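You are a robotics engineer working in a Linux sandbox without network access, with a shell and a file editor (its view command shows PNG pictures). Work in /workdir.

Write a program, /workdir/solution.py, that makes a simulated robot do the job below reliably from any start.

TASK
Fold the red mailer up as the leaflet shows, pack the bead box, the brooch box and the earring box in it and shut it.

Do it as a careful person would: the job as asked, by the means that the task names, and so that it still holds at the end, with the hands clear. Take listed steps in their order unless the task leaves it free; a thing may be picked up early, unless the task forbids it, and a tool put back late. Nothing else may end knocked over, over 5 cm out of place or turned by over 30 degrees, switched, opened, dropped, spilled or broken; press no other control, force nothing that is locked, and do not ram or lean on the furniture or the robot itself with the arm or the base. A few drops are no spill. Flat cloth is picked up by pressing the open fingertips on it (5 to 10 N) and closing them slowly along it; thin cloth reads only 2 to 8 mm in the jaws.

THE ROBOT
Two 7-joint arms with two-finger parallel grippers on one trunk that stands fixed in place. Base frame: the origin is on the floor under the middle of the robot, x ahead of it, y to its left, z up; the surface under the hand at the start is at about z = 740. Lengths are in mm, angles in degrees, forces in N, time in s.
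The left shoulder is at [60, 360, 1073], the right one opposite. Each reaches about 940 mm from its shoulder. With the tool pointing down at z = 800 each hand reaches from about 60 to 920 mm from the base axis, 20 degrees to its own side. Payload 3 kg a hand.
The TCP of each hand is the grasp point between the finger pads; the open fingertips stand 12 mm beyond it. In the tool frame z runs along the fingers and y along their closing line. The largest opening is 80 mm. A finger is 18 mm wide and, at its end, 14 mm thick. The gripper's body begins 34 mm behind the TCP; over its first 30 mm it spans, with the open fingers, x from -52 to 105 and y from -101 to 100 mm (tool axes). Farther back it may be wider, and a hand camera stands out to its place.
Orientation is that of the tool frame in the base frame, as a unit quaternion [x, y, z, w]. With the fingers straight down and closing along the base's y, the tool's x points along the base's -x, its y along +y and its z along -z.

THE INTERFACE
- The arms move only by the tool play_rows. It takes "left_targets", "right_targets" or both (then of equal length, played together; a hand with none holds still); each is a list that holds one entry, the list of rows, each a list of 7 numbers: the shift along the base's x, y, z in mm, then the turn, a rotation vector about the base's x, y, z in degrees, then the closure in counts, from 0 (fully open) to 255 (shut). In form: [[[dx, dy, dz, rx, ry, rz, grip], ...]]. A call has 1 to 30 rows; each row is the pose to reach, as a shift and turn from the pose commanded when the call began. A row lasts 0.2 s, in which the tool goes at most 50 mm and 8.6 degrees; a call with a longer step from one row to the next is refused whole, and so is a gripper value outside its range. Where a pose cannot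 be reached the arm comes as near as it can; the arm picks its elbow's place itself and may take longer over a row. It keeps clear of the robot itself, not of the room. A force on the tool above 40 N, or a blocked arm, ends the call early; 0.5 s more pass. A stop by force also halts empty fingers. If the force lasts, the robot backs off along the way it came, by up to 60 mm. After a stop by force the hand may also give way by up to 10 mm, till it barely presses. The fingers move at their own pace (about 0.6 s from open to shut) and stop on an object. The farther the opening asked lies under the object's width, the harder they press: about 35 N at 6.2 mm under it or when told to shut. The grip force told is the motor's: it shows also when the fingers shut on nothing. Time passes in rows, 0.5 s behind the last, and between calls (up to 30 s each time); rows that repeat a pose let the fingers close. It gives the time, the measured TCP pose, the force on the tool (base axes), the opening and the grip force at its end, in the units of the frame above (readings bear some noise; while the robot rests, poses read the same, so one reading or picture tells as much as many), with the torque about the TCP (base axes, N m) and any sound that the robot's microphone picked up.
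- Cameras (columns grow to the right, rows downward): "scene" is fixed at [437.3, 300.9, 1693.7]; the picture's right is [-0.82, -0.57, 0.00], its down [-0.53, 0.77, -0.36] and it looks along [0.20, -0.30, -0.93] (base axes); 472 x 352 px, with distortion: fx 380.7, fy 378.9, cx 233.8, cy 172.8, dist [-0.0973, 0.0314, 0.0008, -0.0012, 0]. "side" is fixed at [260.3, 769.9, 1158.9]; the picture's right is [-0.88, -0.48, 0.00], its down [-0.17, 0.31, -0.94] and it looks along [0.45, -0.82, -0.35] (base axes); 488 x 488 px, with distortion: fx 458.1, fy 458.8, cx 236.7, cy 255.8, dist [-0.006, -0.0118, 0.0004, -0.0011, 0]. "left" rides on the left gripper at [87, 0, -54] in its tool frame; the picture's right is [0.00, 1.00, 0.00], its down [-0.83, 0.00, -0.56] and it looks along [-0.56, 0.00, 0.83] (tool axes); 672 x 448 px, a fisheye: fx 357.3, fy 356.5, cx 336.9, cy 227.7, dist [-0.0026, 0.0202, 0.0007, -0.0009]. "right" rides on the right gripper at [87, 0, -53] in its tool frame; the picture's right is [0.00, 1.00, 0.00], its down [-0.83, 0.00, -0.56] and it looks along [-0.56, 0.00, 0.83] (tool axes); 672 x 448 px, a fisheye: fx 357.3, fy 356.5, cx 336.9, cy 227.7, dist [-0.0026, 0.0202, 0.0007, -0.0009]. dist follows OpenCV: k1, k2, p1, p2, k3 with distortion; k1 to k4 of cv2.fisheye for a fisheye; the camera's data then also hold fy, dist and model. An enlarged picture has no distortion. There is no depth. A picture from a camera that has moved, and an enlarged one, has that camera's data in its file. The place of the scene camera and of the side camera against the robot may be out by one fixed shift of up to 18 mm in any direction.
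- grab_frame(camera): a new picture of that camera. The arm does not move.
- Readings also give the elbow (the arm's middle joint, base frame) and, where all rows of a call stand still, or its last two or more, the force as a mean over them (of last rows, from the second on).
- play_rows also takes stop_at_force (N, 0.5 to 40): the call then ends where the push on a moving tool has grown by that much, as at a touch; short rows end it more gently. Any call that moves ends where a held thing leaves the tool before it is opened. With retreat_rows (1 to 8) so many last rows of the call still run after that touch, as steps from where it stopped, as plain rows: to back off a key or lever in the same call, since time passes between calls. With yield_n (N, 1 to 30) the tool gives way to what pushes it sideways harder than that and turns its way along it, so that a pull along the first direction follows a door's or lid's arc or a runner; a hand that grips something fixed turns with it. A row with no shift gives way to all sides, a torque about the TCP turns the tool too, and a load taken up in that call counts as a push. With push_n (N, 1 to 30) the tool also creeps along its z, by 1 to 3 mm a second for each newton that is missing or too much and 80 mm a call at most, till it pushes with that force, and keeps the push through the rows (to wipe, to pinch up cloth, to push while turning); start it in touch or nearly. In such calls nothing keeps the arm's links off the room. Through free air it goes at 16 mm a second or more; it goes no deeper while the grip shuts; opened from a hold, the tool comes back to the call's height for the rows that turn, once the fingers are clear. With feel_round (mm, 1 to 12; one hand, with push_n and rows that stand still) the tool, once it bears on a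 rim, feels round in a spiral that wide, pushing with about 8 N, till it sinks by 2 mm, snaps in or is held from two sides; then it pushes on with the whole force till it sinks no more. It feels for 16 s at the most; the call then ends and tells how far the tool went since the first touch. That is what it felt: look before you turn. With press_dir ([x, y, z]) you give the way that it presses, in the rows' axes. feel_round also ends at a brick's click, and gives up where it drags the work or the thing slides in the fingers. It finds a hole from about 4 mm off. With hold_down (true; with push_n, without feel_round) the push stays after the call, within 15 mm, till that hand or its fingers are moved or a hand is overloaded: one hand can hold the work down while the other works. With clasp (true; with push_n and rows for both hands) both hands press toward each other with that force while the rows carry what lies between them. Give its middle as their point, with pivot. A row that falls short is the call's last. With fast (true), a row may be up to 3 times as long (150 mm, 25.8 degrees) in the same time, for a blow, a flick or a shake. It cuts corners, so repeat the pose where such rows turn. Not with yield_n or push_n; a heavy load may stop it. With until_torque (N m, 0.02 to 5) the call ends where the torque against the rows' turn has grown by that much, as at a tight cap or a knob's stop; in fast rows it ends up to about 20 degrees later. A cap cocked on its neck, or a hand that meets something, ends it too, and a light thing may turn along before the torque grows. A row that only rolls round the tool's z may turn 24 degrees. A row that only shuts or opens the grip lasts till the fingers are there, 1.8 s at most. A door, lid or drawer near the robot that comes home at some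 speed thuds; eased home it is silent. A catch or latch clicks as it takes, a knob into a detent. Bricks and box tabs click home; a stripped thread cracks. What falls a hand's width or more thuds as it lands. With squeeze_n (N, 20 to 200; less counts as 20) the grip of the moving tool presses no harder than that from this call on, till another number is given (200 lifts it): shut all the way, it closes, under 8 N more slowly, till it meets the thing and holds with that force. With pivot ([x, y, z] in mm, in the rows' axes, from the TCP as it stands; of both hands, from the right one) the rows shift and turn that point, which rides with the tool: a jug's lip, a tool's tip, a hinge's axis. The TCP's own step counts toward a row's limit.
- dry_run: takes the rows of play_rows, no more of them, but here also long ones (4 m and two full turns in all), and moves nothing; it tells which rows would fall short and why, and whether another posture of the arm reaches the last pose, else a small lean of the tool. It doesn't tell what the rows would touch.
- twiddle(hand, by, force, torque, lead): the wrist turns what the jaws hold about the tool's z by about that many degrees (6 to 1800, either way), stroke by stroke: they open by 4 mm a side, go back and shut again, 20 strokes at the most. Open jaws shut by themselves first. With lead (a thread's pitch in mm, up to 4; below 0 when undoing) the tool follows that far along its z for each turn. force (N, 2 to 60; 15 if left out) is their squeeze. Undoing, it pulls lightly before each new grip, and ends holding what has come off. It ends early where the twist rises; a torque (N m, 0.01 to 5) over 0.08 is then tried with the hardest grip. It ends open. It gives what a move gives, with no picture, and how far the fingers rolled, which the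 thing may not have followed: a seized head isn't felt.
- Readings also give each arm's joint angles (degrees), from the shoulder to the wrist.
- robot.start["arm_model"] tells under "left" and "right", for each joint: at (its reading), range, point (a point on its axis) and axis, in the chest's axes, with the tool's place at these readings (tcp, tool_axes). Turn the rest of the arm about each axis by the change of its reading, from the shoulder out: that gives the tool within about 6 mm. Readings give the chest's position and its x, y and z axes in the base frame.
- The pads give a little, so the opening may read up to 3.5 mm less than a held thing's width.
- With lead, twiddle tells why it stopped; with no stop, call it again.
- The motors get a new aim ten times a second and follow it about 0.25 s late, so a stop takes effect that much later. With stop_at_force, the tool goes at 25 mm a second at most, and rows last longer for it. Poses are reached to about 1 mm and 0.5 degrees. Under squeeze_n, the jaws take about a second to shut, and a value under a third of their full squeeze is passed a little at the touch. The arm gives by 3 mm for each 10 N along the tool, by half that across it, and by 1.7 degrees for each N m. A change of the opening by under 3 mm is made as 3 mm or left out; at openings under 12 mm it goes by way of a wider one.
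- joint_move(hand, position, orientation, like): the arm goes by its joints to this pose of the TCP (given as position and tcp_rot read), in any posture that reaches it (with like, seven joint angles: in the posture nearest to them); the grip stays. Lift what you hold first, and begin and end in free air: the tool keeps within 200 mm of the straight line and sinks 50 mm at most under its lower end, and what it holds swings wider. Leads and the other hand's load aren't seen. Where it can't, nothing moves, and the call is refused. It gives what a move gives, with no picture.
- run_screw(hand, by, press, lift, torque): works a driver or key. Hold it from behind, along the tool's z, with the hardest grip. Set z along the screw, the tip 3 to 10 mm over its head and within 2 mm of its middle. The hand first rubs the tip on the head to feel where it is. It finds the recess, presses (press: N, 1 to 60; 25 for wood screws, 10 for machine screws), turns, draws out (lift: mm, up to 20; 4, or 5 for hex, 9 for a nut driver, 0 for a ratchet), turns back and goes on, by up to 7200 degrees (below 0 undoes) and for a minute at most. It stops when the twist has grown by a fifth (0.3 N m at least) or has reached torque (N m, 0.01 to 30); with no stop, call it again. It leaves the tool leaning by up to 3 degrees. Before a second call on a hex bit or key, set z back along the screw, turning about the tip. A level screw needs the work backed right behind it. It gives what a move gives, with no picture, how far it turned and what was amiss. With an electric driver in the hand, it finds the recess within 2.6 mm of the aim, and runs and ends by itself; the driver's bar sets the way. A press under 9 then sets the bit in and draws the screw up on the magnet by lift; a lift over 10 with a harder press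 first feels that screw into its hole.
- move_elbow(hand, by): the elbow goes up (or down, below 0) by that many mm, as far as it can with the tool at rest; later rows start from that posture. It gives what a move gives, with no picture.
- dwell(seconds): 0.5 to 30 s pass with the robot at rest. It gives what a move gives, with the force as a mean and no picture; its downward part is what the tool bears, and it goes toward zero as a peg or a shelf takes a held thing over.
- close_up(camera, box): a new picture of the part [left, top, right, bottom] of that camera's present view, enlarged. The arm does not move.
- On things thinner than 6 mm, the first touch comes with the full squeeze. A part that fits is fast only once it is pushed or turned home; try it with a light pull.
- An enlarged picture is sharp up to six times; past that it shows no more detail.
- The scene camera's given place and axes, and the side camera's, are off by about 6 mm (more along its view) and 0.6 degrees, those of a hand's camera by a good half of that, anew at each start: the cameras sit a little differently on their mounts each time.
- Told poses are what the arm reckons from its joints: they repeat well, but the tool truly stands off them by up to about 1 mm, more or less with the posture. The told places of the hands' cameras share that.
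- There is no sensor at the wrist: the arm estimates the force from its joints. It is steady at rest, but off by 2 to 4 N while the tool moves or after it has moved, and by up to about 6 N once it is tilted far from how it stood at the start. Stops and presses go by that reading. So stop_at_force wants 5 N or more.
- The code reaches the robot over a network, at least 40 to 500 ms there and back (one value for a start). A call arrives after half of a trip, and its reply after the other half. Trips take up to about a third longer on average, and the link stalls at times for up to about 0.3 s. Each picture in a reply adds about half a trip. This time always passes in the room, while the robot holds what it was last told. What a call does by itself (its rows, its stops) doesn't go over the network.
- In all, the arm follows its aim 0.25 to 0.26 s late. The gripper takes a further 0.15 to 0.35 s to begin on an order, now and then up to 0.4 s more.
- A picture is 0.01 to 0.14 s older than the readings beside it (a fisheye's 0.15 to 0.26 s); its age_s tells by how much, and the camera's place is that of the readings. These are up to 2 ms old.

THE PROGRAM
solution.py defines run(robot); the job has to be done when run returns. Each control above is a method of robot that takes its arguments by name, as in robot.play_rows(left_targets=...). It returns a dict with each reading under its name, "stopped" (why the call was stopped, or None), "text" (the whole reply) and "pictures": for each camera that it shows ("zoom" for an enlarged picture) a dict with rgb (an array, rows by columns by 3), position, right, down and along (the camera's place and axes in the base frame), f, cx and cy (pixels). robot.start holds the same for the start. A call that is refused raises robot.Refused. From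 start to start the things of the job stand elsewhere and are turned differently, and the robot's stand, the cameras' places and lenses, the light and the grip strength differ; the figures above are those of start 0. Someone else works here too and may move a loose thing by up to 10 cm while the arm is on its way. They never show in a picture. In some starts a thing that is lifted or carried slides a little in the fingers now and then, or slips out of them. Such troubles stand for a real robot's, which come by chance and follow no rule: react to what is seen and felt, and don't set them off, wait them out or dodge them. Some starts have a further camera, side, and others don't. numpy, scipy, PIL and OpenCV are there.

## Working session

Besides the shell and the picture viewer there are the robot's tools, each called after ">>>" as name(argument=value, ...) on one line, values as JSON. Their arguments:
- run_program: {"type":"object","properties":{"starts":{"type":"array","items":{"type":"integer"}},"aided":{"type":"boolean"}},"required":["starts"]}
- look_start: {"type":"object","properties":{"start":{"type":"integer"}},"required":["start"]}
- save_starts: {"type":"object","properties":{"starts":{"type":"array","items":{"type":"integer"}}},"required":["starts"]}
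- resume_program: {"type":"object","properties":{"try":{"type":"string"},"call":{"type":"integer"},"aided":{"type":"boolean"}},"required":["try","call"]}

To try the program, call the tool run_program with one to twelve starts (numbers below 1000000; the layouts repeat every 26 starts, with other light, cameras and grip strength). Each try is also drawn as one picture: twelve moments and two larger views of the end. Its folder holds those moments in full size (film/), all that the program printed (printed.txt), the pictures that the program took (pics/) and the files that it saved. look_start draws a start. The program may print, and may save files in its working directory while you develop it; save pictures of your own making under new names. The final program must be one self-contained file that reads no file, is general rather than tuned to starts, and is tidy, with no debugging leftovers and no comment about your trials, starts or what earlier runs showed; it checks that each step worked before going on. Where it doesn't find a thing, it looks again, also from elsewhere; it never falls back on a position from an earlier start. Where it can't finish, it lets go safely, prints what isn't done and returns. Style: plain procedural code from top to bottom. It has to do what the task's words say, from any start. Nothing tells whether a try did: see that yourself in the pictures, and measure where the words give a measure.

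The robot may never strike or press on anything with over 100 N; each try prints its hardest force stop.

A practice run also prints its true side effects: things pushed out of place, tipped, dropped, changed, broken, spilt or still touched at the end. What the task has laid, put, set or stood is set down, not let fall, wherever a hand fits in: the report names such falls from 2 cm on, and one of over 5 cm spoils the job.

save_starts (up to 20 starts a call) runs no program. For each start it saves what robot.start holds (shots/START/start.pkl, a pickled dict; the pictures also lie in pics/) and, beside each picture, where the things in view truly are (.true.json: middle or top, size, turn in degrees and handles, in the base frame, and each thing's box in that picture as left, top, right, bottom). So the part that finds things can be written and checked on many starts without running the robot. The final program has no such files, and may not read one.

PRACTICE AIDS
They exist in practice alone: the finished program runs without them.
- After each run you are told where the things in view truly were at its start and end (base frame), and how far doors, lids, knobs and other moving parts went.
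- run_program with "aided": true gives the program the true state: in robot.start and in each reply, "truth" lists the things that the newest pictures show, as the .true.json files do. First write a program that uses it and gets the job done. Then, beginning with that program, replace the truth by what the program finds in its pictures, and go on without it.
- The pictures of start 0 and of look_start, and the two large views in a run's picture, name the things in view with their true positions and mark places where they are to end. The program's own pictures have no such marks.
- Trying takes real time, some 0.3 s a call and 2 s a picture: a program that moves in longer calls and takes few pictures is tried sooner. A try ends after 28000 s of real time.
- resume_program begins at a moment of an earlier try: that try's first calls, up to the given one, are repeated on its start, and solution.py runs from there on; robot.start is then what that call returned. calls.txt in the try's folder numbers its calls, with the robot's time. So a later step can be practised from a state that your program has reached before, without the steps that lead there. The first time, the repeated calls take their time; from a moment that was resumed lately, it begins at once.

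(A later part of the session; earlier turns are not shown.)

```bash
cd /workdir; cat dev/w0.py dev/w1.py dev/mk.py
```

```text
# ================================================================ dev wrapper
import pickle, zlib, base64, sys, time
def log(*a):
    with open('log.txt','a') as f: print(*a,file=f)
def tname(n): return {'front':'front wall','back':'back wall','tuck':'tuck flap'}.get(n,re.sub(r'(left|right) wall$',r'\1 outer wall',n).replace(' wing',' lid wing'))
AB={'front':'F','back':'B','lid':'lid','tuck':'tuck'}
for _s,_S in(('left','L'),('right','R')):
    for _n,_k in(('front ear','fe'),('back ear','be'),('wall','o'),('wall top','t'),('inner wall','i'),('wing','w')): AB[_s+' '+_n]=_S+_k
DEV={'calls':0,'T':{},'n':0,'cams':{}}
class Proxy:
    def __init__(s,r): s.r=r; s.start=r.start; s.Refused=r.Refused
    def __getattr__(s,name):
        def call(**k):
            DEV['calls']+=1
            try: r=getattr(s.r,name)(**k)
            except s.r.Refused as e: log('  REFUSED',name,str(e)[:200]); raise
            if 'truth' in r: DEV['T']={t['name'].replace('red mailer ',''):t for t in r['truth']}
            extra=[l for l in r['text'].split('\n') if not l.startswith(('clock','left_','right_','chest','left joints','right joints','stops so far'))]
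            if name=='play_rows' and extra and 'as much as was asked' not in extra[0]:
                f=sys._getframe(2); log(f"  ! c{DEV['calls']} t{r['clock']:.0f} {f.f_code.co_name}<{f.f_back.f_code.co_name}",' '.join(extra)[:200])
            return r
        return call
def true_state():
    T=DEV['T']; m=T.get('red mailer'); s={n:T[tname(n)]['now'] for n in CREASES if tname(n) in T}
    if m is None: return s
    src=[[0,0]]; dst=[m['centre'][:2]]
    for n,p in(('front wall',(0,-51.5)),('back wall',(0,51.5)),('left outer wall',(-88.3,0)),('right outer wall',(88.3,0))):
        if n in T: src.append(p); dst.append(T[n]['pivot'][:2])
    src=np.array(src,float); dst=np.array(dst,float); a=src-src.mean(0); b=dst-dst.mean(0); yaw=m['yaw']
    if len(src)>=4: yaw+=np.clip(wrapped(np.degrees(np.arctan2((a[:,0]*b[:,1]-a[:,1]*b[:,0]).sum(),(a*b).sum()))-yaw),-0.5,0.5)
    c=dst.mean(0)-turn(H,yaw)[:2,:2]@src.mean(0); return dict(s,x=c[0],y=c[1],yaw=yaw)
def describe(s):
    o=''
    if 'x' in s: d=in_mailer(vec(s['x'],s['y'],0)); o=f"M{d[0]:.1f},{d[1]:.1f},{wrapped(s['yaw']-known['yaw']):.1f} "
    return o+' '.join(f"{AB[n]}={s[n]:.0f}" for n in CREASES if abs(s.get(n,0))>3.5)
def snap():
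    if not DEV['cams']: DEV['cams']=robot.grab_frame(camera='scene')['pictures']['scene']
    c=DEV['cams']; d=in_room(vec(0,20,40))-c['position']; z=d@c['along']; x,y=c['cx']+c['f']*(d@c['right'])/z,c['cy']+c['f']*(d@c['down'])/z; r=c['f']*200/z; h,w=c['rgb'].shape[:2]
    robot.close_up(camera='scene',box=[int(max(0,x-r)),int(max(0,y-r)),int(min(w,x+r)),int(min(h,y+r))]); return true_state()
def st(tag): log(f"  {tag} c{DEV['calls']} t{latest['clock']:.0f}",describe(snap()))
def keep(tag,view,truth,**more):
    DEV['n']+=1; pic={k:view[k] for k in('rgb','position','right','down','along','f','fy','cx','cy','dist')}
    pickle.dump(dict(pic=pic,side=view['side'],truth=truth,T=DEV['T'],known={k:v for k,v in known.items() if k!='maps'},aim=dict(aim),**more),open(f"v{DEV['calls']:04d}_{tag}.pkl",'wb'))
def checkpoint(i):
    k=dict(known)
    if 'maps' in k: k['maps']=[np.int16(np.clip(m,-999,999)) for m in k['maps']]
    open(f"ck{i:02d}_{DEV['calls']}.txt",'w').write(base64.b64encode(zlib.compress(pickle.dumps((i,DEV['calls'],k,dict(aim),dict(boxes))))).decode())
_achieve,_begin,_run,_find_boxes,_area_inside,_find_blank=achieve,begin,run,find_boxes,area_inside,find_blank
def begin(r):
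    _begin(r) if not RESUME else None
    if RESUME:
        global robot
        robot=r; latest.update(r.start); DEV['from'],DEV['calls'],k,a,b=pickle.loads(zlib.decompress(base64.b64decode(RESUME)))
        if 'maps' in k: k['maps']=[np.float32(m) for m in k['maps']]
        known.update(k); aim.update(a); boxes.update(b)
        if 'left_position' not in latest or 'right_position' not in latest: wait(0.5)
def achieve(step,*arguments):
    i=DEV['step']=DEV.get('step',-1)+1
    if i<DEV.get('from',0): return True
    if i>=UNTIL: raise StopIteration
    checkpoint(i); log(f"{i} {step.__name__} {arguments} c{DEV['calls']} t{latest.get('clock',0):.0f}")
    def logged(*a):
        try: step(*a)
        except Trouble as t: log('  TROUBLE',t); st('trouble'); raise
    return _achieve(logged,*arguments)
def find_boxes(view):
    b=_find_boxes(view); T=DEV['T']
    log('  boxes',' '.join(f"{n[:2]}:q{x['quality']:.2f}"+(f",{x['x']-T[n]['centre'][0]:.1f},{x['y']-T[n]['centre'][1]:.1f},{wrapped(x['yaw']-T[n]['yaw'],90):.0f}" if n in T else '') for n,x in b.items())); return b
def area_inside():
    a=_area_inside(); T=DEV['T']; log('  area',a,' '.join(f"{n[:2]}:{np.round(in_mailer(vec(*T[n]['centre'])),1).tolist()}y{wrapped(T[n]['yaw']-known['yaw'],180):.0f}" for n in BOX_SIZE if n in T),describe(true_state())); return a
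def find_blank():
    _find_blank(); st('blank'); log('  z',round(known['z'],1),'at',np.round([known['x'],known['y'],known['yaw']]),'work',known['workplace'],'mounts',np.round([known[k] for s in NAME for k in mount_keys(s)],1).tolist())
def watched(f):
    def g(*a,**k):
        r=f(*a,**k); st(f.__name__); return r
    return g
for _n in WATCH: globals()[_n]=watched(globals()[_n])
def run(r):
    try: _run(Proxy(r))
    except StopIteration: checkpoint(DEV['step'])
    st('end'); log('cpu',round(time.process_time()))
# truth in place of looks
def look(side,*creases):
    v=view_mailer(side); t=true_state(); T=DEV['T']; t={**snap(),**t}; DEV['T']={**DEV['T'],**T}
    keep('look',v,t,creases=creases); log(f"  look {NAME[side]} {creases} c{DEV['calls']} t{latest['clock']:.0f}",describe(t)); known.update(t)
def confirm_place(side): look(side)
def look_afresh():
    for side in NAME: look(side); park(side)
"""mk.py [w1] [until=N] [from=runs/xxx/ckNN_CCC.txt] [watch=a,b] | final"""
import sys,glob
a=dict((x.split('=')+[''])[:2] for x in sys.argv[1:]); s=''.join(open(f).read() for f in sorted(glob.glob('/workdir/src/p*.py')))
if 'final' not in a:
    s+=f"\nRESUME={open(a['from']).read()!r}\n" if 'from' in a else "\nRESUME=''\n"
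    s+=f"UNTIL={a.get('until',99)}\nWATCH={[w for w in a.get('watch','').split(',') if w]}\n"+open('/workdir/dev/w0.py').read()
    for k in a:
        if k[0]=='w' and k[1:].isdigit(): s+=open(f'/workdir/dev/{k}.py').read()
open('/workdir/solution.py','w').write(s); compile(s,'s','exec')
```

```bash
cd /workdir; cat src/p2.py src/p3.py
```

```text
# ---------------------------------------------------------------- the boxes

def box_frame(box):
    return vec(box['x'], box['y'], box['z']), turn(H, box['yaw'])


def box_silhouette(box, eye):
    """Points on the edges of the box that bound it as seen from the eye, and their directions, in its frame."""
    centre, axes = box_frame(box)
    half = vec(*BOX_SIZE[box['name']], BOX_HEIGHT) / 2
    eye = (eye - centre) @ axes
    points, directions = [], []
    for along in range(3):
        for signs in ((1, 1), (1, -1), (-1, 1), (-1, -1)):
            middle = np.insert(vec(*signs), along, 0)
            if (middle * eye > half).sum() == 1:
                steps = np.arange(3 - half[along], half[along] - 2, 3)
                points += [middle * half + np.eye(3)[along] * step for step in steps]
                directions += [np.eye(3)[along]] * len(steps)
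    return np.array(points), np.array(directions)


def fit_box(view, box):
    """Fit a box of its known size to the picture. Its quality is the share of its outline that was found."""
    eye = camera_pose(view, known)[0]
    pixels_a_mm = view['f'] / np.linalg.norm(box_frame(box)[0] - eye)
    level = view['coolness' if box['name'] == 'earring box' else 'darkness']
    print_width = np.ones((2 * int(0.8 + pixels_a_mm) + 1,) * 2)
    level, belongs = (cv2.morphologyEx(image, cv2.MORPH_CLOSE, print_width) for image in (level, view['foreign']))
    for reach in (10, 6, 3):
        centre, axes = box_frame(box)
        points, directions = box_silhouette(box, eye)
        pixels = project(view, known, centre + points @ axes.T)
        normals = unit(project(view, known, centre + (points + directions) @ axes.T) - pixels)[:, ::-1] * [1, -1]
        normals *= np.sign((normals * (pixels - project(view, known, centre))).sum(1, keepdims=True))
        offsets, found = find_edges(level, belongs, pixels, normals, 0.5 + reach * pixels_a_mm)
        found &= in_sight(view, pixels)
        pixels = pixels + normals * offsets[:, None]

        def misses(trial):
            centre, axes = box_frame(trial)
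            miss = ((project(view, known, centre + points @ axes.T) - pixels) * normals).sum(1)
            return miss[found] / (0.3 * reach * pixels_a_mm)

        box = adjust(box, {'x': 10, 'y': 10, 'yaw': 15}, misses)
    return {**box, 'quality': (np.abs(misses(box)) < 2.5).sum() / len(points)}


def name_by_colour(view, place):
    top = place + np.array([[(u, v, BOX_HEIGHT / 2) for u in range(-10, 11, 2) for v in range(-10, 11, 2)]])
    pixels = project(view, known, top)
    red, green, _ = np.median(pick_up_pixels(view['colour'], pixels)[0], axis=0)
    if green > 1.25 * red + 5:
        return 'bead box'
    return 'earring box' if np.median(pick_up_pixels(view['darkness'], pixels)) < 0.2 else 'brooch box'


def find_boxes(view):
    """The boxes that the picture shows outside the mailer, by name."""
    foreign, seen = from_above(view, 'foreign', BOX_HEIGHT)
    patches = cv2.morphologyEx(np.uint8((foreign > 0) & seen), cv2.MORPH_CLOSE, np.ones((3, 3)))
    patches = cv2.morphologyEx(patches, cv2.MORPH_OPEN, np.ones((3, 3)))
    boxes = {}
    for contour in cv2.findContours(patches, cv2.RETR_LIST, cv2.CHAIN_APPROX_SIMPLE)[0]:
        (column, row), sides, angle = cv2.minAreaRect(contour)
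        place = vec(MAP_X[0, 0] + row * CELL, MAP_Y[0, 0] + column * CELL, known['z'] + BOX_HEIGHT / 2 + 5)
        if min(sides) * CELL < 25 or max(sides) * CELL > 90 or cv2.contourArea(contour, oriented=True) > 0:
            continue
        name = name_by_colour(view, place)
        turns = (0, 45) if name == 'brooch box' else (0, 45, 90, 135)
        fits = [fit_box(view, dict(zip('xyz', place), name=name, yaw=extra - angle)) for extra in turns]
        box = max(fits, key=lambda fit: fit['quality'])
        if box['quality'] > boxes.get(name, {'quality': 0.68})['quality']:
            boxes[name] = box
    return boxes


# ---------------------------------------------------------------- where to work

def spare_reach(side, position, z):
    """How much farther the arm could stretch with the TCP at this position and the tool along z."""
    wrist = position - 207 * z - vec(60, -360 * side, 1073)
    along = (wrist * z).sum(-1)
    return 719 - np.hypot(along, np.sqrt((wrist ** 2).sum(-1) - along ** 2) - 88)


def gaps_to(mask):
    """For each cell of the map the distance to the nearest cell of the mask; negative within it."""
    outside, inside = (cv2.distanceTransform(np.uint8(cells), cv2.DIST_L2, 5) for cells in (~mask, mask))
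    return CELL * (outside - inside)


def placed(places, points):
    """Points of the mailer's frame in the room, for each place given as x, y and yaw."""
    x, y, yaw = places.T[..., None]
    u, v, h = np.array(points, float).T
    return np.dstack([x + cos(yaw) * u - sin(yaw) * v, y + sin(yaw) * u + cos(yaw) * v, 0 * x + known['z'] + h])


def intrusion(gaps, places, points, margin):
    return np.maximum(margin - pick_up_pixels(gaps, to_cells(placed(places, points))).min(1), 0)


def map_table(views):
    """Maps of the distance to the nearest thing in the way, and to the nearest place that is not table."""
    free, floor = np.zeros(MAP_X.shape, np.uint8), np.zeros(MAP_X.shape, bool)
    for view in views:
        darkness, seen = from_above(view, 'darkness')
        coolness, redness = (from_above(view, key)[0] for key in ('coolness', 'redness'))
        free |= seen & (darkness < 0.35) & (coolness < -0.02) & (redness < RED)
        floor |= seen & (darkness > 0.45) & (coolness < 0.12)
    for panel in PANELS.values():
        cv2.fillConvexPoly(free, np.int32(to_cells(np.array([in_room(vec(u, v, 0)) for u, v in panel[3]]))), 1)
    free = cv2.morphologyEx(free, cv2.MORPH_CLOSE, np.ones((5, 5))) > 0
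    things = cv2.morphologyEx(np.uint8(~free & ~floor), cv2.MORPH_OPEN, np.ones((5, 5)))
    centres = [tuple(np.int32(to_cells(box_frame(box)[0])).tolist()) for box in boxes.values()]
    for one in centres:
        for other in centres:
            cv2.line(things, one, other, 1, int(TRAY_WIDTH / CELL))
    return gaps_to(things > 0), gaps_to(~free)


def choose_workplace():
    """The place and turn of the mailer where both arms reach it, the table bears it and nothing is in the way."""
    to_things, to_edge = known['maps']
    hands = [(side * u, v, 0) for side in NAME for u, v in ((245, -70), (245, -20), (245, 30), (200, 80))]
    bearing = [(-90, -55, 0), (90, -55, 0), (-190, 0, 0), (190, 0, 0), (70, 160, 0)]
    places = vec(*[(x, y, yaw) for x in range(525, 640, 5) for y in range(-280, -60, 5) for yaw in (-92, -95, -98)])
    cost = 0.03 * np.linalg.norm(places[:, :2] - (565, -185), axis=1) + 0.1 * np.abs(places[:, 2] + 95)
    cost += intrusion(to_things, places, BLANK, 15) + 0.03 * intrusion(to_things, places, BLANK, 70)
    cost += intrusion(to_things, places, hands, 10)
    cost += 0.7 * intrusion(to_edge, places, bearing, 20) + 0.1 * intrusion(to_edge, places, bearing, 50)
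    for side, tip, behind in FARTHEST:
        tip, behind = placed(places, [tip, behind]).transpose(1, 0, 2)
        cost += 2 * np.maximum(12 - spare_reach(side, tip - 12 * unit(tip - behind), unit(tip - behind)), 0)
    return places[cost.argmin()]


def choose_route():
    """Places of the mailer on a way to the workplace that bends round the things on the table."""
    start, goal = vec(known['x'], known['y'], known['yaw']), known['workplace']
    start[2] = goal[2] + wrapped(start[2] - goal[2])
    shares = np.linspace(0, 1, 13)[1:, None]
    routes = []
    for bend in [vec(x, y, 0) for x in range(-60, 61, 20) for y in range(-60, 61, 20)]:
        route = start + (goal - start) * shares + bend * sin(180 * shares)
        routes.append((intrusion(known['maps'][0], route, BLANK, 15).mean() + 0.02 * np.linalg.norm(bend), route))
    return min(routes, key=lambda entry: entry[0])[1]


# ---------------------------------------------------------------- moving

def measured(side):
    return vec(*latest[f'{NAME[side]}_position']), Rotation.from_quat(latest[f'{NAME[side]}_tcp_rot']).as_matrix()


def opening(side):
    return latest[f'{NAME[side]}_grip_width']


def force(side):
    """The force on that hand, in the mailer's axes."""
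    return vec(*latest[f'{NAME[side]}_ft_force']) @ mailer_frame()[1]


def wait(seconds):
    latest.update(robot.dwell(seconds=seconds))


def require(condition, complaint):
    if not condition:
        raise Trouble(complaint)


def lean_and_roll(side, axes):
    """An orientation as a lean (a rotation vector) after a roll about the vertical that this wrist can make."""
    across = np.cross(-H, axes[:, 2])
    lean = across / (np.linalg.norm(across) + 1e-9) * np.degrees(np.arccos(np.clip(-axes[2, 2], -1, 1)))
    x = turn(lean, -1) @ axes[:, 0]
    return lean, ROLL_MIDDLE[side] + wrapped(np.degrees(np.arctan2(-x[1], -x[0])) - ROLL_MIDDLE[side])


def rows_through(side, poses, step, swing):
    """Poses at most a step and a swing apart that lead from the hand's aim through the given ones."""
    rows = [aim[side]]
    for position, axes, width in poses:
        start = np.hstack([rows[-1][0], *lean_and_roll(side, rows[-1][1]), rows[-1][2]])
        change = np.hstack([position, *lean_and_roll(side, axes), start[7] if width is None else width]) - start
        length = max(np.linalg.norm(change[:3]) / step, (np.linalg.norm(change[3:6]) + abs(change[6])) / swing)
        count = max(1, int(np.ceil(length - 1e-6)))
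        for row in start + change * np.arange(1, count + 1)[:, None] / count:
            rows.append((row[:3], turn(row[3:6], 1) @ turn(H, row[6]) @ DOWN, row[7]))
    return rows[1:]


def as_targets(side, rows):
    position, axes, _ = aim[side]
    targets = [[*(row[0] - position), *Rotation.from_matrix(row[1] @ axes.T).as_rotvec(degrees=True),
                round(255 * (1 - np.clip(row[2], 0, 80) / 80))] for row in rows]
    return {f'{NAME[side]}_targets': [np.array(targets).tolist()]}


def move(side, *poses, step=44, swing=8.4, touch=None, loaded=False, rough=False):
    """Take a hand through the poses. With touch it stops at that force; the result tells whether it did.

    A loaded hand must keep what it holds. A rough move may fall short of a pose that is out of reach."""
    rows, hitches = rows_through(side, poses, step, swing), 0
    while rows:
        batch, rows = rows[:30], rows[30:]
        latest.update(robot.play_rows(**as_targets(side, batch), **({'stop_at_force': touch} if touch else {})))
        aim[side] = batch[-1]
        sounds.extend(re.findall(r'click', latest['text']))
        if not latest['stopped'] and 'out of reach' not in latest['text']:
            continue
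        number = re.search(r'row (\d+)', latest['text'])
        last = min(int(number[1]), len(batch)) - 1 if number else 0
        aim[side] = (*measured(side), batch[last][2])
        hitches += 1
        if not latest['stopped']:
            near = np.linalg.norm(aim[side][0] - batch[last][0]) < 15
            require(rough or near and hitches < 5, 'a pose is out of reach')
            rest = (batch[last + 1:] + rows)[2 * rough * hitches:] or (batch[last + 1:] + rows)[-1:]
            rows = rows_through(side, rest, step, swing) if hitches < 5 else []
        elif 'left the tool' in latest['text']:
            require(not loaded and hitches < 5, 'the hand lost what it held')
            rows = rows_through(side, batch[last:] + rows, step, swing)
        else:
            require(touch, f'the {NAME[side]} hand met something')
            return True
    return False


def jaws(side, width):
    move(side, (*aim[side][:2], width))


def shifted(pose, offset):
    """A pose moved by an offset that is given in the mailer's axes."""
    return (pose[0] + mailer_frame()[1] @ offset, *pose[1:])


def pivoted(pose, point, axis, angle):
    """A pose turned about a line that is given in the mailer's frame."""
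    centre, fold = in_room(point), turn(mailer_frame()[1] @ axis, angle)
    return centre + fold @ (pose[0] - centre), fold @ pose[1], pose[2]


def travel(side, goal, *further, high=150, **options):
    """Rise to that height over the table at least, cross over, come down on the goal and go on from there."""
    def raised(pose):
        return (vec(*pose[0][:2], max(pose[0][2], known['z'] + high)), *pose[1:])

    move(side, raised(aim[side]), raised(goal), goal, *further, **options)


def tips(point, z, x, width=None, finger=None, face=0):
    """The pose that brings the middle between the fingertips to a point; all in the mailer's frame.

    With finger, a direction, the finger on that side comes there instead, face mm out from its pad."""
    axes, offset = tool_axes(z, x), vec(0, 0, 12)
    if finger is not None:
        offset[1] = np.sign(axes[:, 1] @ finger) * (width / 2 + face)
    return in_room(point - axes @ offset), mailer_frame()[1] @ axes, width


def from_side(side, pitch, heading=0):
    """The tool's z and x for a hand that comes from that side, pitched down, with its camera on top."""
    inward = turn(H, heading) @ (-side * U)
    return inward * cos(pitch) - H * sin(pitch), inward * sin(pitch) + H * cos(pitch)


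def from_top(toward_u=0, toward_v=0):
    """The tool's z and x for a hand that comes from above and leans so, with its camera to the front."""
    return -vec(np.tan(np.radians(toward_u)), np.tan(np.radians(toward_v)), 1), -V


def park(side, high=200):
    travel(side, tips(vec(side * 260, -20, 200), *from_top()), high=high, rough=True)
    aim[side] = (*measured(side), aim[side][2])


def lift_off(side, offset):
    """Take the load off a hand that presses down, and move it away by that offset."""
    pose = (*measured(side), None)
    move(side, shifted(pose, 4 * H), step=3)
    move(side, shifted(pose, offset))


def back_off():
    """Let go of everything, draw both hands back the way they point, and take them up out of the way."""
    for side in NAME:
        aim[side] = (*measured(side), opening(side))
    for side in sorted(NAME, key=lambda side: -aim[side][0][2]):
        position, axes, width = aim[side]
        jaws(side, min(80, max(width + 8, 30)))
        if position[2] < known['z'] + 240:
            move(side, (position - 60 * axes[:, 2] + 5 * H, axes, None), step=12, rough=True)
        travel(side, (vec(*STAND_BY[side]), DOWN, None), high=260, rough=True)


# ---------------------------------------------------------------- looking

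def eye_pose(side, target, heading, distance, tilt):
    """A pose from which the hand's camera sees the target along that heading, tilted from the vertical."""
    for tilt in range(tilt, 66, 5):
        axes = turn(H, heading) @ turn(V, 24 - tilt) @ DOWN
        position = target - distance * turn(H, heading) @ vec(sin(tilt), 0, -cos(tilt)) - axes @ CAMERA_MOUNT
        if spare_reach(side, position, axes[:, 2]) > 15:
            break
    return position, axes, 80


def photograph(side, pose, high=150):
    travel(side, pose, pose, pose, high=high, rough=True)
    aim[side] = (*measured(side), 80)
    return make_view(side, robot.grab_frame(camera=NAME[side])['pictures'][NAME[side]], aim[-side])


def view_mailer(side):
    """Photograph the mailer from that side's front corner; the higher it stands, the flatter the view."""
    risen = np.clip(known['back'] / 75, 0, 1)
    target = in_room(vec(side * 30, 15 * risen, 10 + 55 * risen))
    return photograph(side, eye_pose(side, target, side * 42, 355, int(40 + 12 * risen)), high=200 + 60 * risen)


def look(side, *creases, slack=30):
    """See with one hand where the mailer stands, and at what angles these creases are."""
    before = mailer_frame()[0]
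    state, share = read_mailer([view_mailer(side)], creases)
    require(share > 0.6, 'the mailer does not look as it should')
    known.update(state)
    require(np.linalg.norm(mailer_frame()[0] - before) < slack, 'the mailer has moved')


def look_afresh():
    """See with both hands where the mailer stands, taking none of its angles for granted."""
    creases = [name for name in CREASES if 'wall top' not in name and 'inner wall' not in name]
    for _ in range(2):
        views, before = [], mailer_frame()[0]
        for side in NAME:
            views.append(view_mailer(side))
            move(side, (vec(*STAND_BY[side]), DOWN, None), rough=True)
        state, share = read_mailer(views, creases)
        require(share > 0.5, 'the mailer is not in sight')
        known.update(state)
        if np.linalg.norm(mailer_frame()[0] - before) < 40:
            break
```

```bash
cd /workdir; sed -n 1,360p src/p4.py
```

```text
# ---------------------------------------------------------------- finding the blank

def survey():
    """Look over the table with both hands till the flat blank is found."""
    for x, y, lean in ((470, 0, 0), (520, -60, 10), (440, 60, -8)):
        axes = turn(V, -lean) @ DOWN
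        views = [photograph(side, (vec(x, y - 30 - side * 200, 1070), axes, 80)) for side in NAME]
        place, quality = search_blank(views)
        if quality > 0.7:
            known.update(fit_mailer(views[1:], {**known, **place}, POSE_DOUBTS, (12, 6, 3))[0])
            return views
    raise Trouble('the flat mailer is not in sight')


def prying_side():
    """The hand that the blank's front edge is turned to."""
    return RIGHT if -55 < known['yaw'] < 90 else LEFT


def lifting_finger(v, h):
    """That hand upright and open, with the back of its leading finger at this place before the base."""
    return tips(vec(prying_side() * 35, v, h), -H, prying_side() * U, 80, V, 14)


def find_blank():
    """Find the blank, the table's height, the errors of both cameras and the way to the workplace."""
    overviews, views = survey(), []
    boxes.update(find_boxes(overviews[0]))
    first = prying_side()
    move(-first, (vec(*STAND_BY[-first]), DOWN, 80), rough=True)
    travel(first, lifting_finger(-55, 20))
    require(move(first, lifting_finger(-55, -25), step=2, touch=7), 'the table is not where it should be')
    height = measured(first)[0][2] - 12 - CARD
    lift_off(first, 100 * H)
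    for side in (first, -first):
        views += [photograph(side, eye_pose(side, in_room(15 * V), heading, 325, tilt), 250)
                  for heading, tilt in CALIBRATION_VIEWS[side]]
        if side == first:
            move(side, (vec(*STAND_BY[side]), DOWN, 80), rough=True)
    mounts = {key: doubt for side in NAME for key, doubt in zip(mount_keys(side), (3, 3, 5, 0.4, 0.4, 0.4))}
    state = fit_mailer(overviews + views, {**known, 'z': height}, {**POSE_DOUBTS, **mounts}, (16, 8, 4))[0]
    shares = [mailer_edges(view, state, 4)[4].mean() for view in overviews + views]
    require(min(shares) > 0.6, 'the pictures of the blank do not agree')
    known.update(state)
    known['maps'] = map_table(overviews + views)
    known['workplace'] = choose_workplace()


# ---------------------------------------------------------------- the front and back walls

def press_down(side, pose, give, load, unloaded):
    """Lower a hand from a pose that is just in touch till it bears that load; it gives so much for each N."""
    asked = 0
    for _ in range(4):
        asked += 0.9 * (load - (force(side)[2] - unloaded))
        move(side, shifted(pose, give * asked), step=2)
        if force(side)[2] - unloaded > load - 4:
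            return
    raise Trouble('there is nothing to hold down')


def hold_flat(side, u, v, load, heading=0):
    """Hold the card down on the table with the open fingertips."""
    z, x = from_side(side, 53, heading)
    pose = tips(vec(u, v, CARD + 7 * cos(53)), z, x, 76)
    travel(side, shifted(pose, 30 * H))
    unloaded = force(side)[2]
    move(side, shifted(pose, 2 * H), step=10)
    press_down(side, pose, -0.15 * (H + z * z[2]), load, unloaded)


def on_wall(end, angle, r, u, behind=0):
    """The point r from the crease of the front wall (end -1) or the back wall (+1), and so far behind it."""
    return vec(u, end * (HALF_DEPTH + r * cos(angle) + behind * sin(angle)),
               CARD / 2 + r * sin(angle) - behind * cos(angle))


def front_grip(side, angle, u=60, lean=24, r=40, width=None):
    """The pose in which the hand of that side has the front wall, standing at that angle, in its jaws."""
    down = V * cos(angle) - H * sin(angle)
    return tips(on_wall(-1, angle, r, side * u), down * cos(lean) - side * U * sin(lean), side * U, width)


def pinch_front(side, angle, u=60, lean=24, high=150):
    width = min(80, 56 + 1.5 * max(0, abs(angle - known['front']) - 18))
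    travel(side, front_grip(side, angle, u, lean, 85, width), high=high)
    move(side, front_grip(side, angle, u, lean), step=15)
    jaws(side, 0)
    require(1.2 < opening(side) < 6, 'the front wall is not in the jaws')
    known['front'] = angle


def pry_front_up(side):
    """Press a fingertip against the front wall's edge and take the edge up along its arc."""
    travel(side, lifting_finger(-124, 6))
    move(side, lifting_finger(-124, 0.3), lifting_finger(-119, 0.3), step=2)
    unloaded = force(side)[1]
    for edge in range(-117, -105):
        move(side, lifting_finger(edge, 0.3))
        if unloaded - force(side)[1] > 6:
            break
    arc = (2, 4, 7, 10, 15, 20, 27, 34, 41, 48, 55, 62, 68)
    move(side, *[lifting_finger(edge + WALL * (1 - cos(a)) + a / 60, 0.3 + 62 * sin(a)) for a in arc], step=7)
    wait(4)
    move(side, lifting_finger(-100, 52), lifting_finger(-125, 55), lifting_finger(-125, 100), step=20)
    known['front'] = 38


def carry_to_workplace(side):
    """Draw the mailer over the table by its front wall, which this hand holds."""
    origin, axes = mailer_frame()
    position, tool = axes.T @ (aim[side][0] - origin), axes.T @ aim[side][1]
    route = [(vec(x, y, known['z']) + turn(H, yaw) @ position, turn(H, yaw) @ tool, None)
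             for x, y, yaw in choose_route()]
    lifted = [shifted(pose, 12 * H) for pose in [aim[side]] + route]
    move(side, *lifted, route[-1], step=15, swing=4, loaded=True)
    known.update(zip(('x', 'y', 'yaw'), known['workplace']))


def raise_back():
    """Hold the lid down and swing the base up over the back wall's crease, by the front wall."""
    grip, held_at = aim[LEFT], known['front']

    def swung(base, front=None):
        front = np.interp(base, (0, 30, 84), (CARRY_ANGLE, 42, 22)) if front is None else front
        return pivoted(pivoted(grip, on_wall(-1, 0, 0, 0), -U, front - held_at), on_wall(1, 0, 0, 0), -U, base)

    hold_flat(RIGHT, 62, 152, 20)
    move(LEFT, *map(swung, (6, 12, 20, 30, 40, 50, 60, 72, 84)), step=12, swing=5, loaded=True)
    wait(7)
    move(LEFT, *map(swung, (70, 58, 48)), step=12, swing=5, loaded=True)
    lift_off(RIGHT, vec(150, 0, 30))
    move(LEFT, *[shifted(swung(base), 3 * H) for base in (35, 22, 10, 0)], swung(0, 75), swung(0, 90),
         step=12, swing=5, loaded=True)
    wait(3)
    move(LEFT, swung(0, CARRY_ANGLE), step=12, swing=5)
    known.update(front=48, back=40)


def let_go_of_front(side, width):
    jaws(side, width)
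    position, axes, _ = aim[side]
    move(side, (position - 25 * axes[:, 2] + 55 * H, axes, None))


def start_folding():
    """Get the front wall up, take the mailer to the workplace by it, and start the back wall's fold."""
    if known['back'] > 25:
        return
    side = prying_side()
    heading = np.clip(known['yaw'], -98, -65 if side == LEFT else -92) - known['yaw']
    hold_flat(-side, -side * 50, 62, 27, heading)
    look(side, slack=15)
    if known['front'] < 25:
        pry_front_up(side)
    pinch_front(side, CARRY_ANGLE, 35, 18, high=110)
    lift_off(-side, turn(H, -95 - known['yaw']) @ vec(-side * 130, 0, 120))
    move(-side, (vec(*STAND_BY[-side]), DOWN, None), rough=True)
    carry_to_workplace(side)
    if side == RIGHT:
        let_go_of_front(RIGHT, 80)
        look(RIGHT, 'front', slack=50)
        return start_folding()
    look(RIGHT)
    raise_back()
    let_go_of_front(LEFT, 80)
    park(LEFT)
    look(RIGHT, 'back', 'front')
    require(known['back'] > 25, 'the back wall did not come up')


def bear_on_wall(load):
    """Press the over-folded wall down with the right hand and hold it, so that its crease sets."""
    pose, unloaded, lowered = aim[RIGHT], force(RIGHT)[2] - 3, 0
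    for _ in range(5):
        lowered += np.clip(0.45 * (load - (force(RIGHT)[2] - unloaded)), 0, 5)
        move(RIGHT, shifted(pose, -lowered * H), step=2)
        if force(RIGHT)[2] - unloaded > load - 2:
            break
    wait(8)


def overfold_back():
    """Push the back wall, with the lid on it, far past upright so that it springs back to about upright."""
    offset, axes = panel_poses(known)['tuck']
    _, v, h = in_mailer(offset + axes @ (272 * V))
    rest = np.degrees(np.arctan2(h, v - HALF_DEPTH)) + 3

    def at_edge(angle):
        return tips(on_wall(1, angle, 220 + 0.3 * (angle - rest), 15, CARD / 2) + vec(0, 9, -24), *from_top(10, -4), 0)

    def on_face(angle, r, lean):
        corner = vec(0, 6.5 * sin(angle - lean), -2 * cos(angle))
        return tips(on_wall(1, angle, r, 15, CARD / 2) + corner, *from_top(10, lean))

    travel(RIGHT, shifted(at_edge(rest), 18 * V), high=h + 42)
    pushes = ((85, 0), (100, 0), (115, 5), (128, 12), (139, 20))
    move(RIGHT, *map(at_edge, np.linspace(rest, max(rest, 72), 6)),
         *[on_face(angle, 200, lean) for angle, lean in pushes], step=14)
    move(RIGHT, *[on_face(angle, r, 22) for angle, r in ((137, 150), (134, 100), (132, 60), (134, 46), (139, 46))],
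         step=12)
    bear_on_wall(15)
    way_back = ((134, 60, 22), (134, 150, 22), (130, 205, 12), (110, 205, 0), (90, 205, 0), (72, 205, 0), (72, 250, 0))
    move(RIGHT, *[on_face(*place) for place in way_back], step=25)
    known['back'] = 84


def overfold_front():
    hand = from_top(12, -5)

    def at_edge(angle):
        return tips(on_wall(-1, angle, WALL, 30, CARD / 2) + vec(0, -9, -19), *hand)

    def on_face(angle, r):
        return tips(on_wall(-1, angle, r, 30, CARD / 2) + vec(0, -6.5 * sin(angle), -2 * cos(angle)), *hand)

    travel(RIGHT, tips(vec(30, -128, 18), *hand, 0), high=120)
    move(RIGHT, *map(at_edge, (48, 60, 72, 85)), *[on_face(angle, 44) for angle in (100, 112, 125, 138)], step=10)
    bear_on_wall(15)
    move(RIGHT, on_face(115, 50), on_face(80, 55), tips(vec(30, -100, 90), *hand), step=25)
    known['front'] = 83


def fold_ears(side):
    """Start each ear's fold near its foot, then push both far past square so that they stay turned in."""
    def one_ear(end, angle, clear=0):
        behind = CARD / 2 + clear
        point = vec(side * (85 + 45 * cos(angle) + behind * sin(angle)),
                    end * (52.5 - 45 * sin(angle) + behind * cos(angle)), 14)
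        if end < 0:
            return tips(point, *from_side(side, 40), 0, V, 14)
        return tips(point, *from_side(side, 40), np.interp(angle, (0, 75), (70, 30)), V)

    def between(u, width, h=30):
        return tips(vec(side * u, 0, h), *from_side(side, 24), width)

    def both_ears(angle, r, fingers):
        return between(85 + r * cos(angle) + 1.4 * sin(angle), 2 * (54 - r * sin(angle) + 1.4 * cos(angle)) - fingers)

    travel(side, shifted(one_ear(1, 0, 10), side * 50 * U), high=110)
    for end, angle in ((1, 72), (-1, 78)):
        move(side, shifted(one_ear(end, 0, 10), side * 50 * U), one_ear(end, 0, 10), step=30)
        move(side, *[one_ear(end, a) for a in np.linspace(0, angle, 6)], step=6)
        wait(2)
        move(side, one_ear(end, angle - 25, 2), one_ear(end, 25, 4), shifted(one_ear(end, 25, 4), side * 45 * U),
             step=15)
    move(side, between(155, 76), between(117, 76), step=15)
    move(side, *[both_ears(a, 40, 0) for a in (35, 45, 55, 65, 75, 90)],
         *[both_ears(a, 26, 28) for a in (105, 120, 135)], step=5)
    wait(8)
    move(side, both_ears(110, 26, 28), between(150, 20, 40), step=15)
    known.update({f'{NAME[side]} front ear': 79, f'{NAME[side]} back ear': 79})


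def stand_ends_up(side):
    """With the other hand holding the far flap, stand the front and back walls up and turn these ears in."""
    ears = f'{NAME[side]} front ear', f'{NAME[side]} back ear'
    hold_flat(-side, -side * 182, 0, 28)
    look(side, slack=15)
    if side == RIGHT:
        for wall, overfold in (('back', overfold_back), ('front', overfold_front)):
            if known[wall] < 68:
                overfold()
                look(RIGHT, wall)
                require(known[wall] > 68, f'the {wall} wall does not stay up')
    fold_ears(side)
    look(side, *ears, 'front', 'back')
    require(min(known[ear] for ear in ears) > 58, f'the {NAME[side]} ears do not stay in')
    park(side)
    lift_off(-side, 90 * H)


# ---------------------------------------------------------------- the side walls

def raise_flap(side):
    """The other hand heaves the mailer by its front wall; this one goes under the flap and folds it up."""
    def under(angle, r=105):
        point = vec(side * (HALF_WIDTH + r * cos(angle) + 5 * sin(angle)), -30,
                    CARD / 2 + r * sin(angle) - 7 * cos(angle))
        return tips(point, *from_side(side, np.interp(angle, (25, 45, 90), (32, 20, 25))))

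    grip = aim[-side]
    travel(side, tips(vec(side * 262, -30, 45), *from_side(side, 32), 0))
    move(-side, shifted(pivoted(grip, 0 * H, -V, side * 11), 38 * H), step=15, swing=4, loaded=True)
    move(side, under(27, 108), step=20)
    move(-side, grip, step=8, swing=3, loaded=True)
    move(side, *map(under, (35, 45, 60, 75, 85, 93)), step=14)
    wait(5)
    move(side, under(70), under(48, 115), under(42, 165), step=25)
    known[f'{NAME[side]} wall'] = 46


def nudge_back_wall(side):
    """Push the back wall upright once more, so that its ear lies low enough for the flap to roll over it."""
    def behind(angle, r=198):
        return tips(on_wall(1, angle, r, side * 45, CARD / 2) + 9 * V, *from_top(side * 25), 0)

    travel(side, behind(62, 205), high=260)
    move(side, behind(70), behind(80), behind(89), behind(80), behind(78, 245), step=14)
    move(side, tips(vec(side * 200, -14, 260), *from_top(side * 25)))


def straddle(side, h, width, u=90.6, lean=0):
    """The hand over the side wall, with the pad of its outer finger against the wall's outside."""
    return tips(vec(side * u, -14, h), *from_top(side * lean), width, side * U)


def roll_flap(side):
    """Push the flap upright and roll it over the ears, till it hangs down inside between the jaws."""
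    def pushing(u, h, width):
        return tips(vec(side * u, -14, h), *from_top(side * 45), width, -side * U, 14)

    top, inner = f'{NAME[side]} wall top', f'{NAME[side]} inner wall'
    if known[top] < 20:
        poses = [pushing(200, 70, 0), pushing(165, 75, 0), pushing(130, 92, 10), pushing(105, 100, 30),
                 pushing(86, 102, 50), pushing(66, 96, 55)]
    else:
        poses = [straddle(side, h, 60, u, 45) for u, h in ((170, 36), (134, 40), (115, 46))]
    travel(side, poses[0])
    for pose in poses[1:] + [straddle(side, 50, 52, 94, 45), straddle(side, 46, 50, lean=35),
                             straddle(side, 46, 46, lean=18), straddle(side, 46, 44), straddle(side, 27, 40)]:
        move(side, pose, step=10, swing=5)
    known.update({top: 47, inner: 54})


def seat_tab(side):
    """Squeeze the inner wall's tab along the floor to its slot, and only then press it in with the palm.

    Tells whether it clicked home."""
    sounds.clear()
    for deep in (17, 15, 13.5):
        for h, width in ((27, 26), (27, 15), (27, 6), (deep + 2, 6), (deep, 6), (deep, 13), (deep, 6), (deep, 17)):
            move(side, *[straddle(side, h, width)] * 2, step=3)
            if sounds:
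                return True
    return False


def build_side_wall(side):
    """While the other hand holds the front wall upright, roll this side's flap into a double wall."""
    wall, top, inner = (f'{NAME[side]} {part}' for part in ('wall', 'wall top', 'inner wall'))
    if known[wall] > 82 and known[inner] > 82:
        return
    look(side)
    park(side)
    pinch_front(-side, min(90, known['front'] + 14))
    move(-side, front_grip(-side, 90), step=8, swing=5, loaded=True)
    known['front'] = 90
    if known[wall] < 30:
        raise_flap(side)
        look(side, wall)
        require(known[wall] > 30, f'the {NAME[side]} flap did not come up')
    if known['back'] < 82:
        nudge_back_wall(side)
    roll_flap(side)
    clicked = seat_tab(side)
    move(side, tips(vec(side * 85, -14, 25), *from_top(), 30), tips(vec(side * 85, -14, 76), *from_top()),
         tips(vec(side * 180, -14, 100), *from_top(side * 25)))
```

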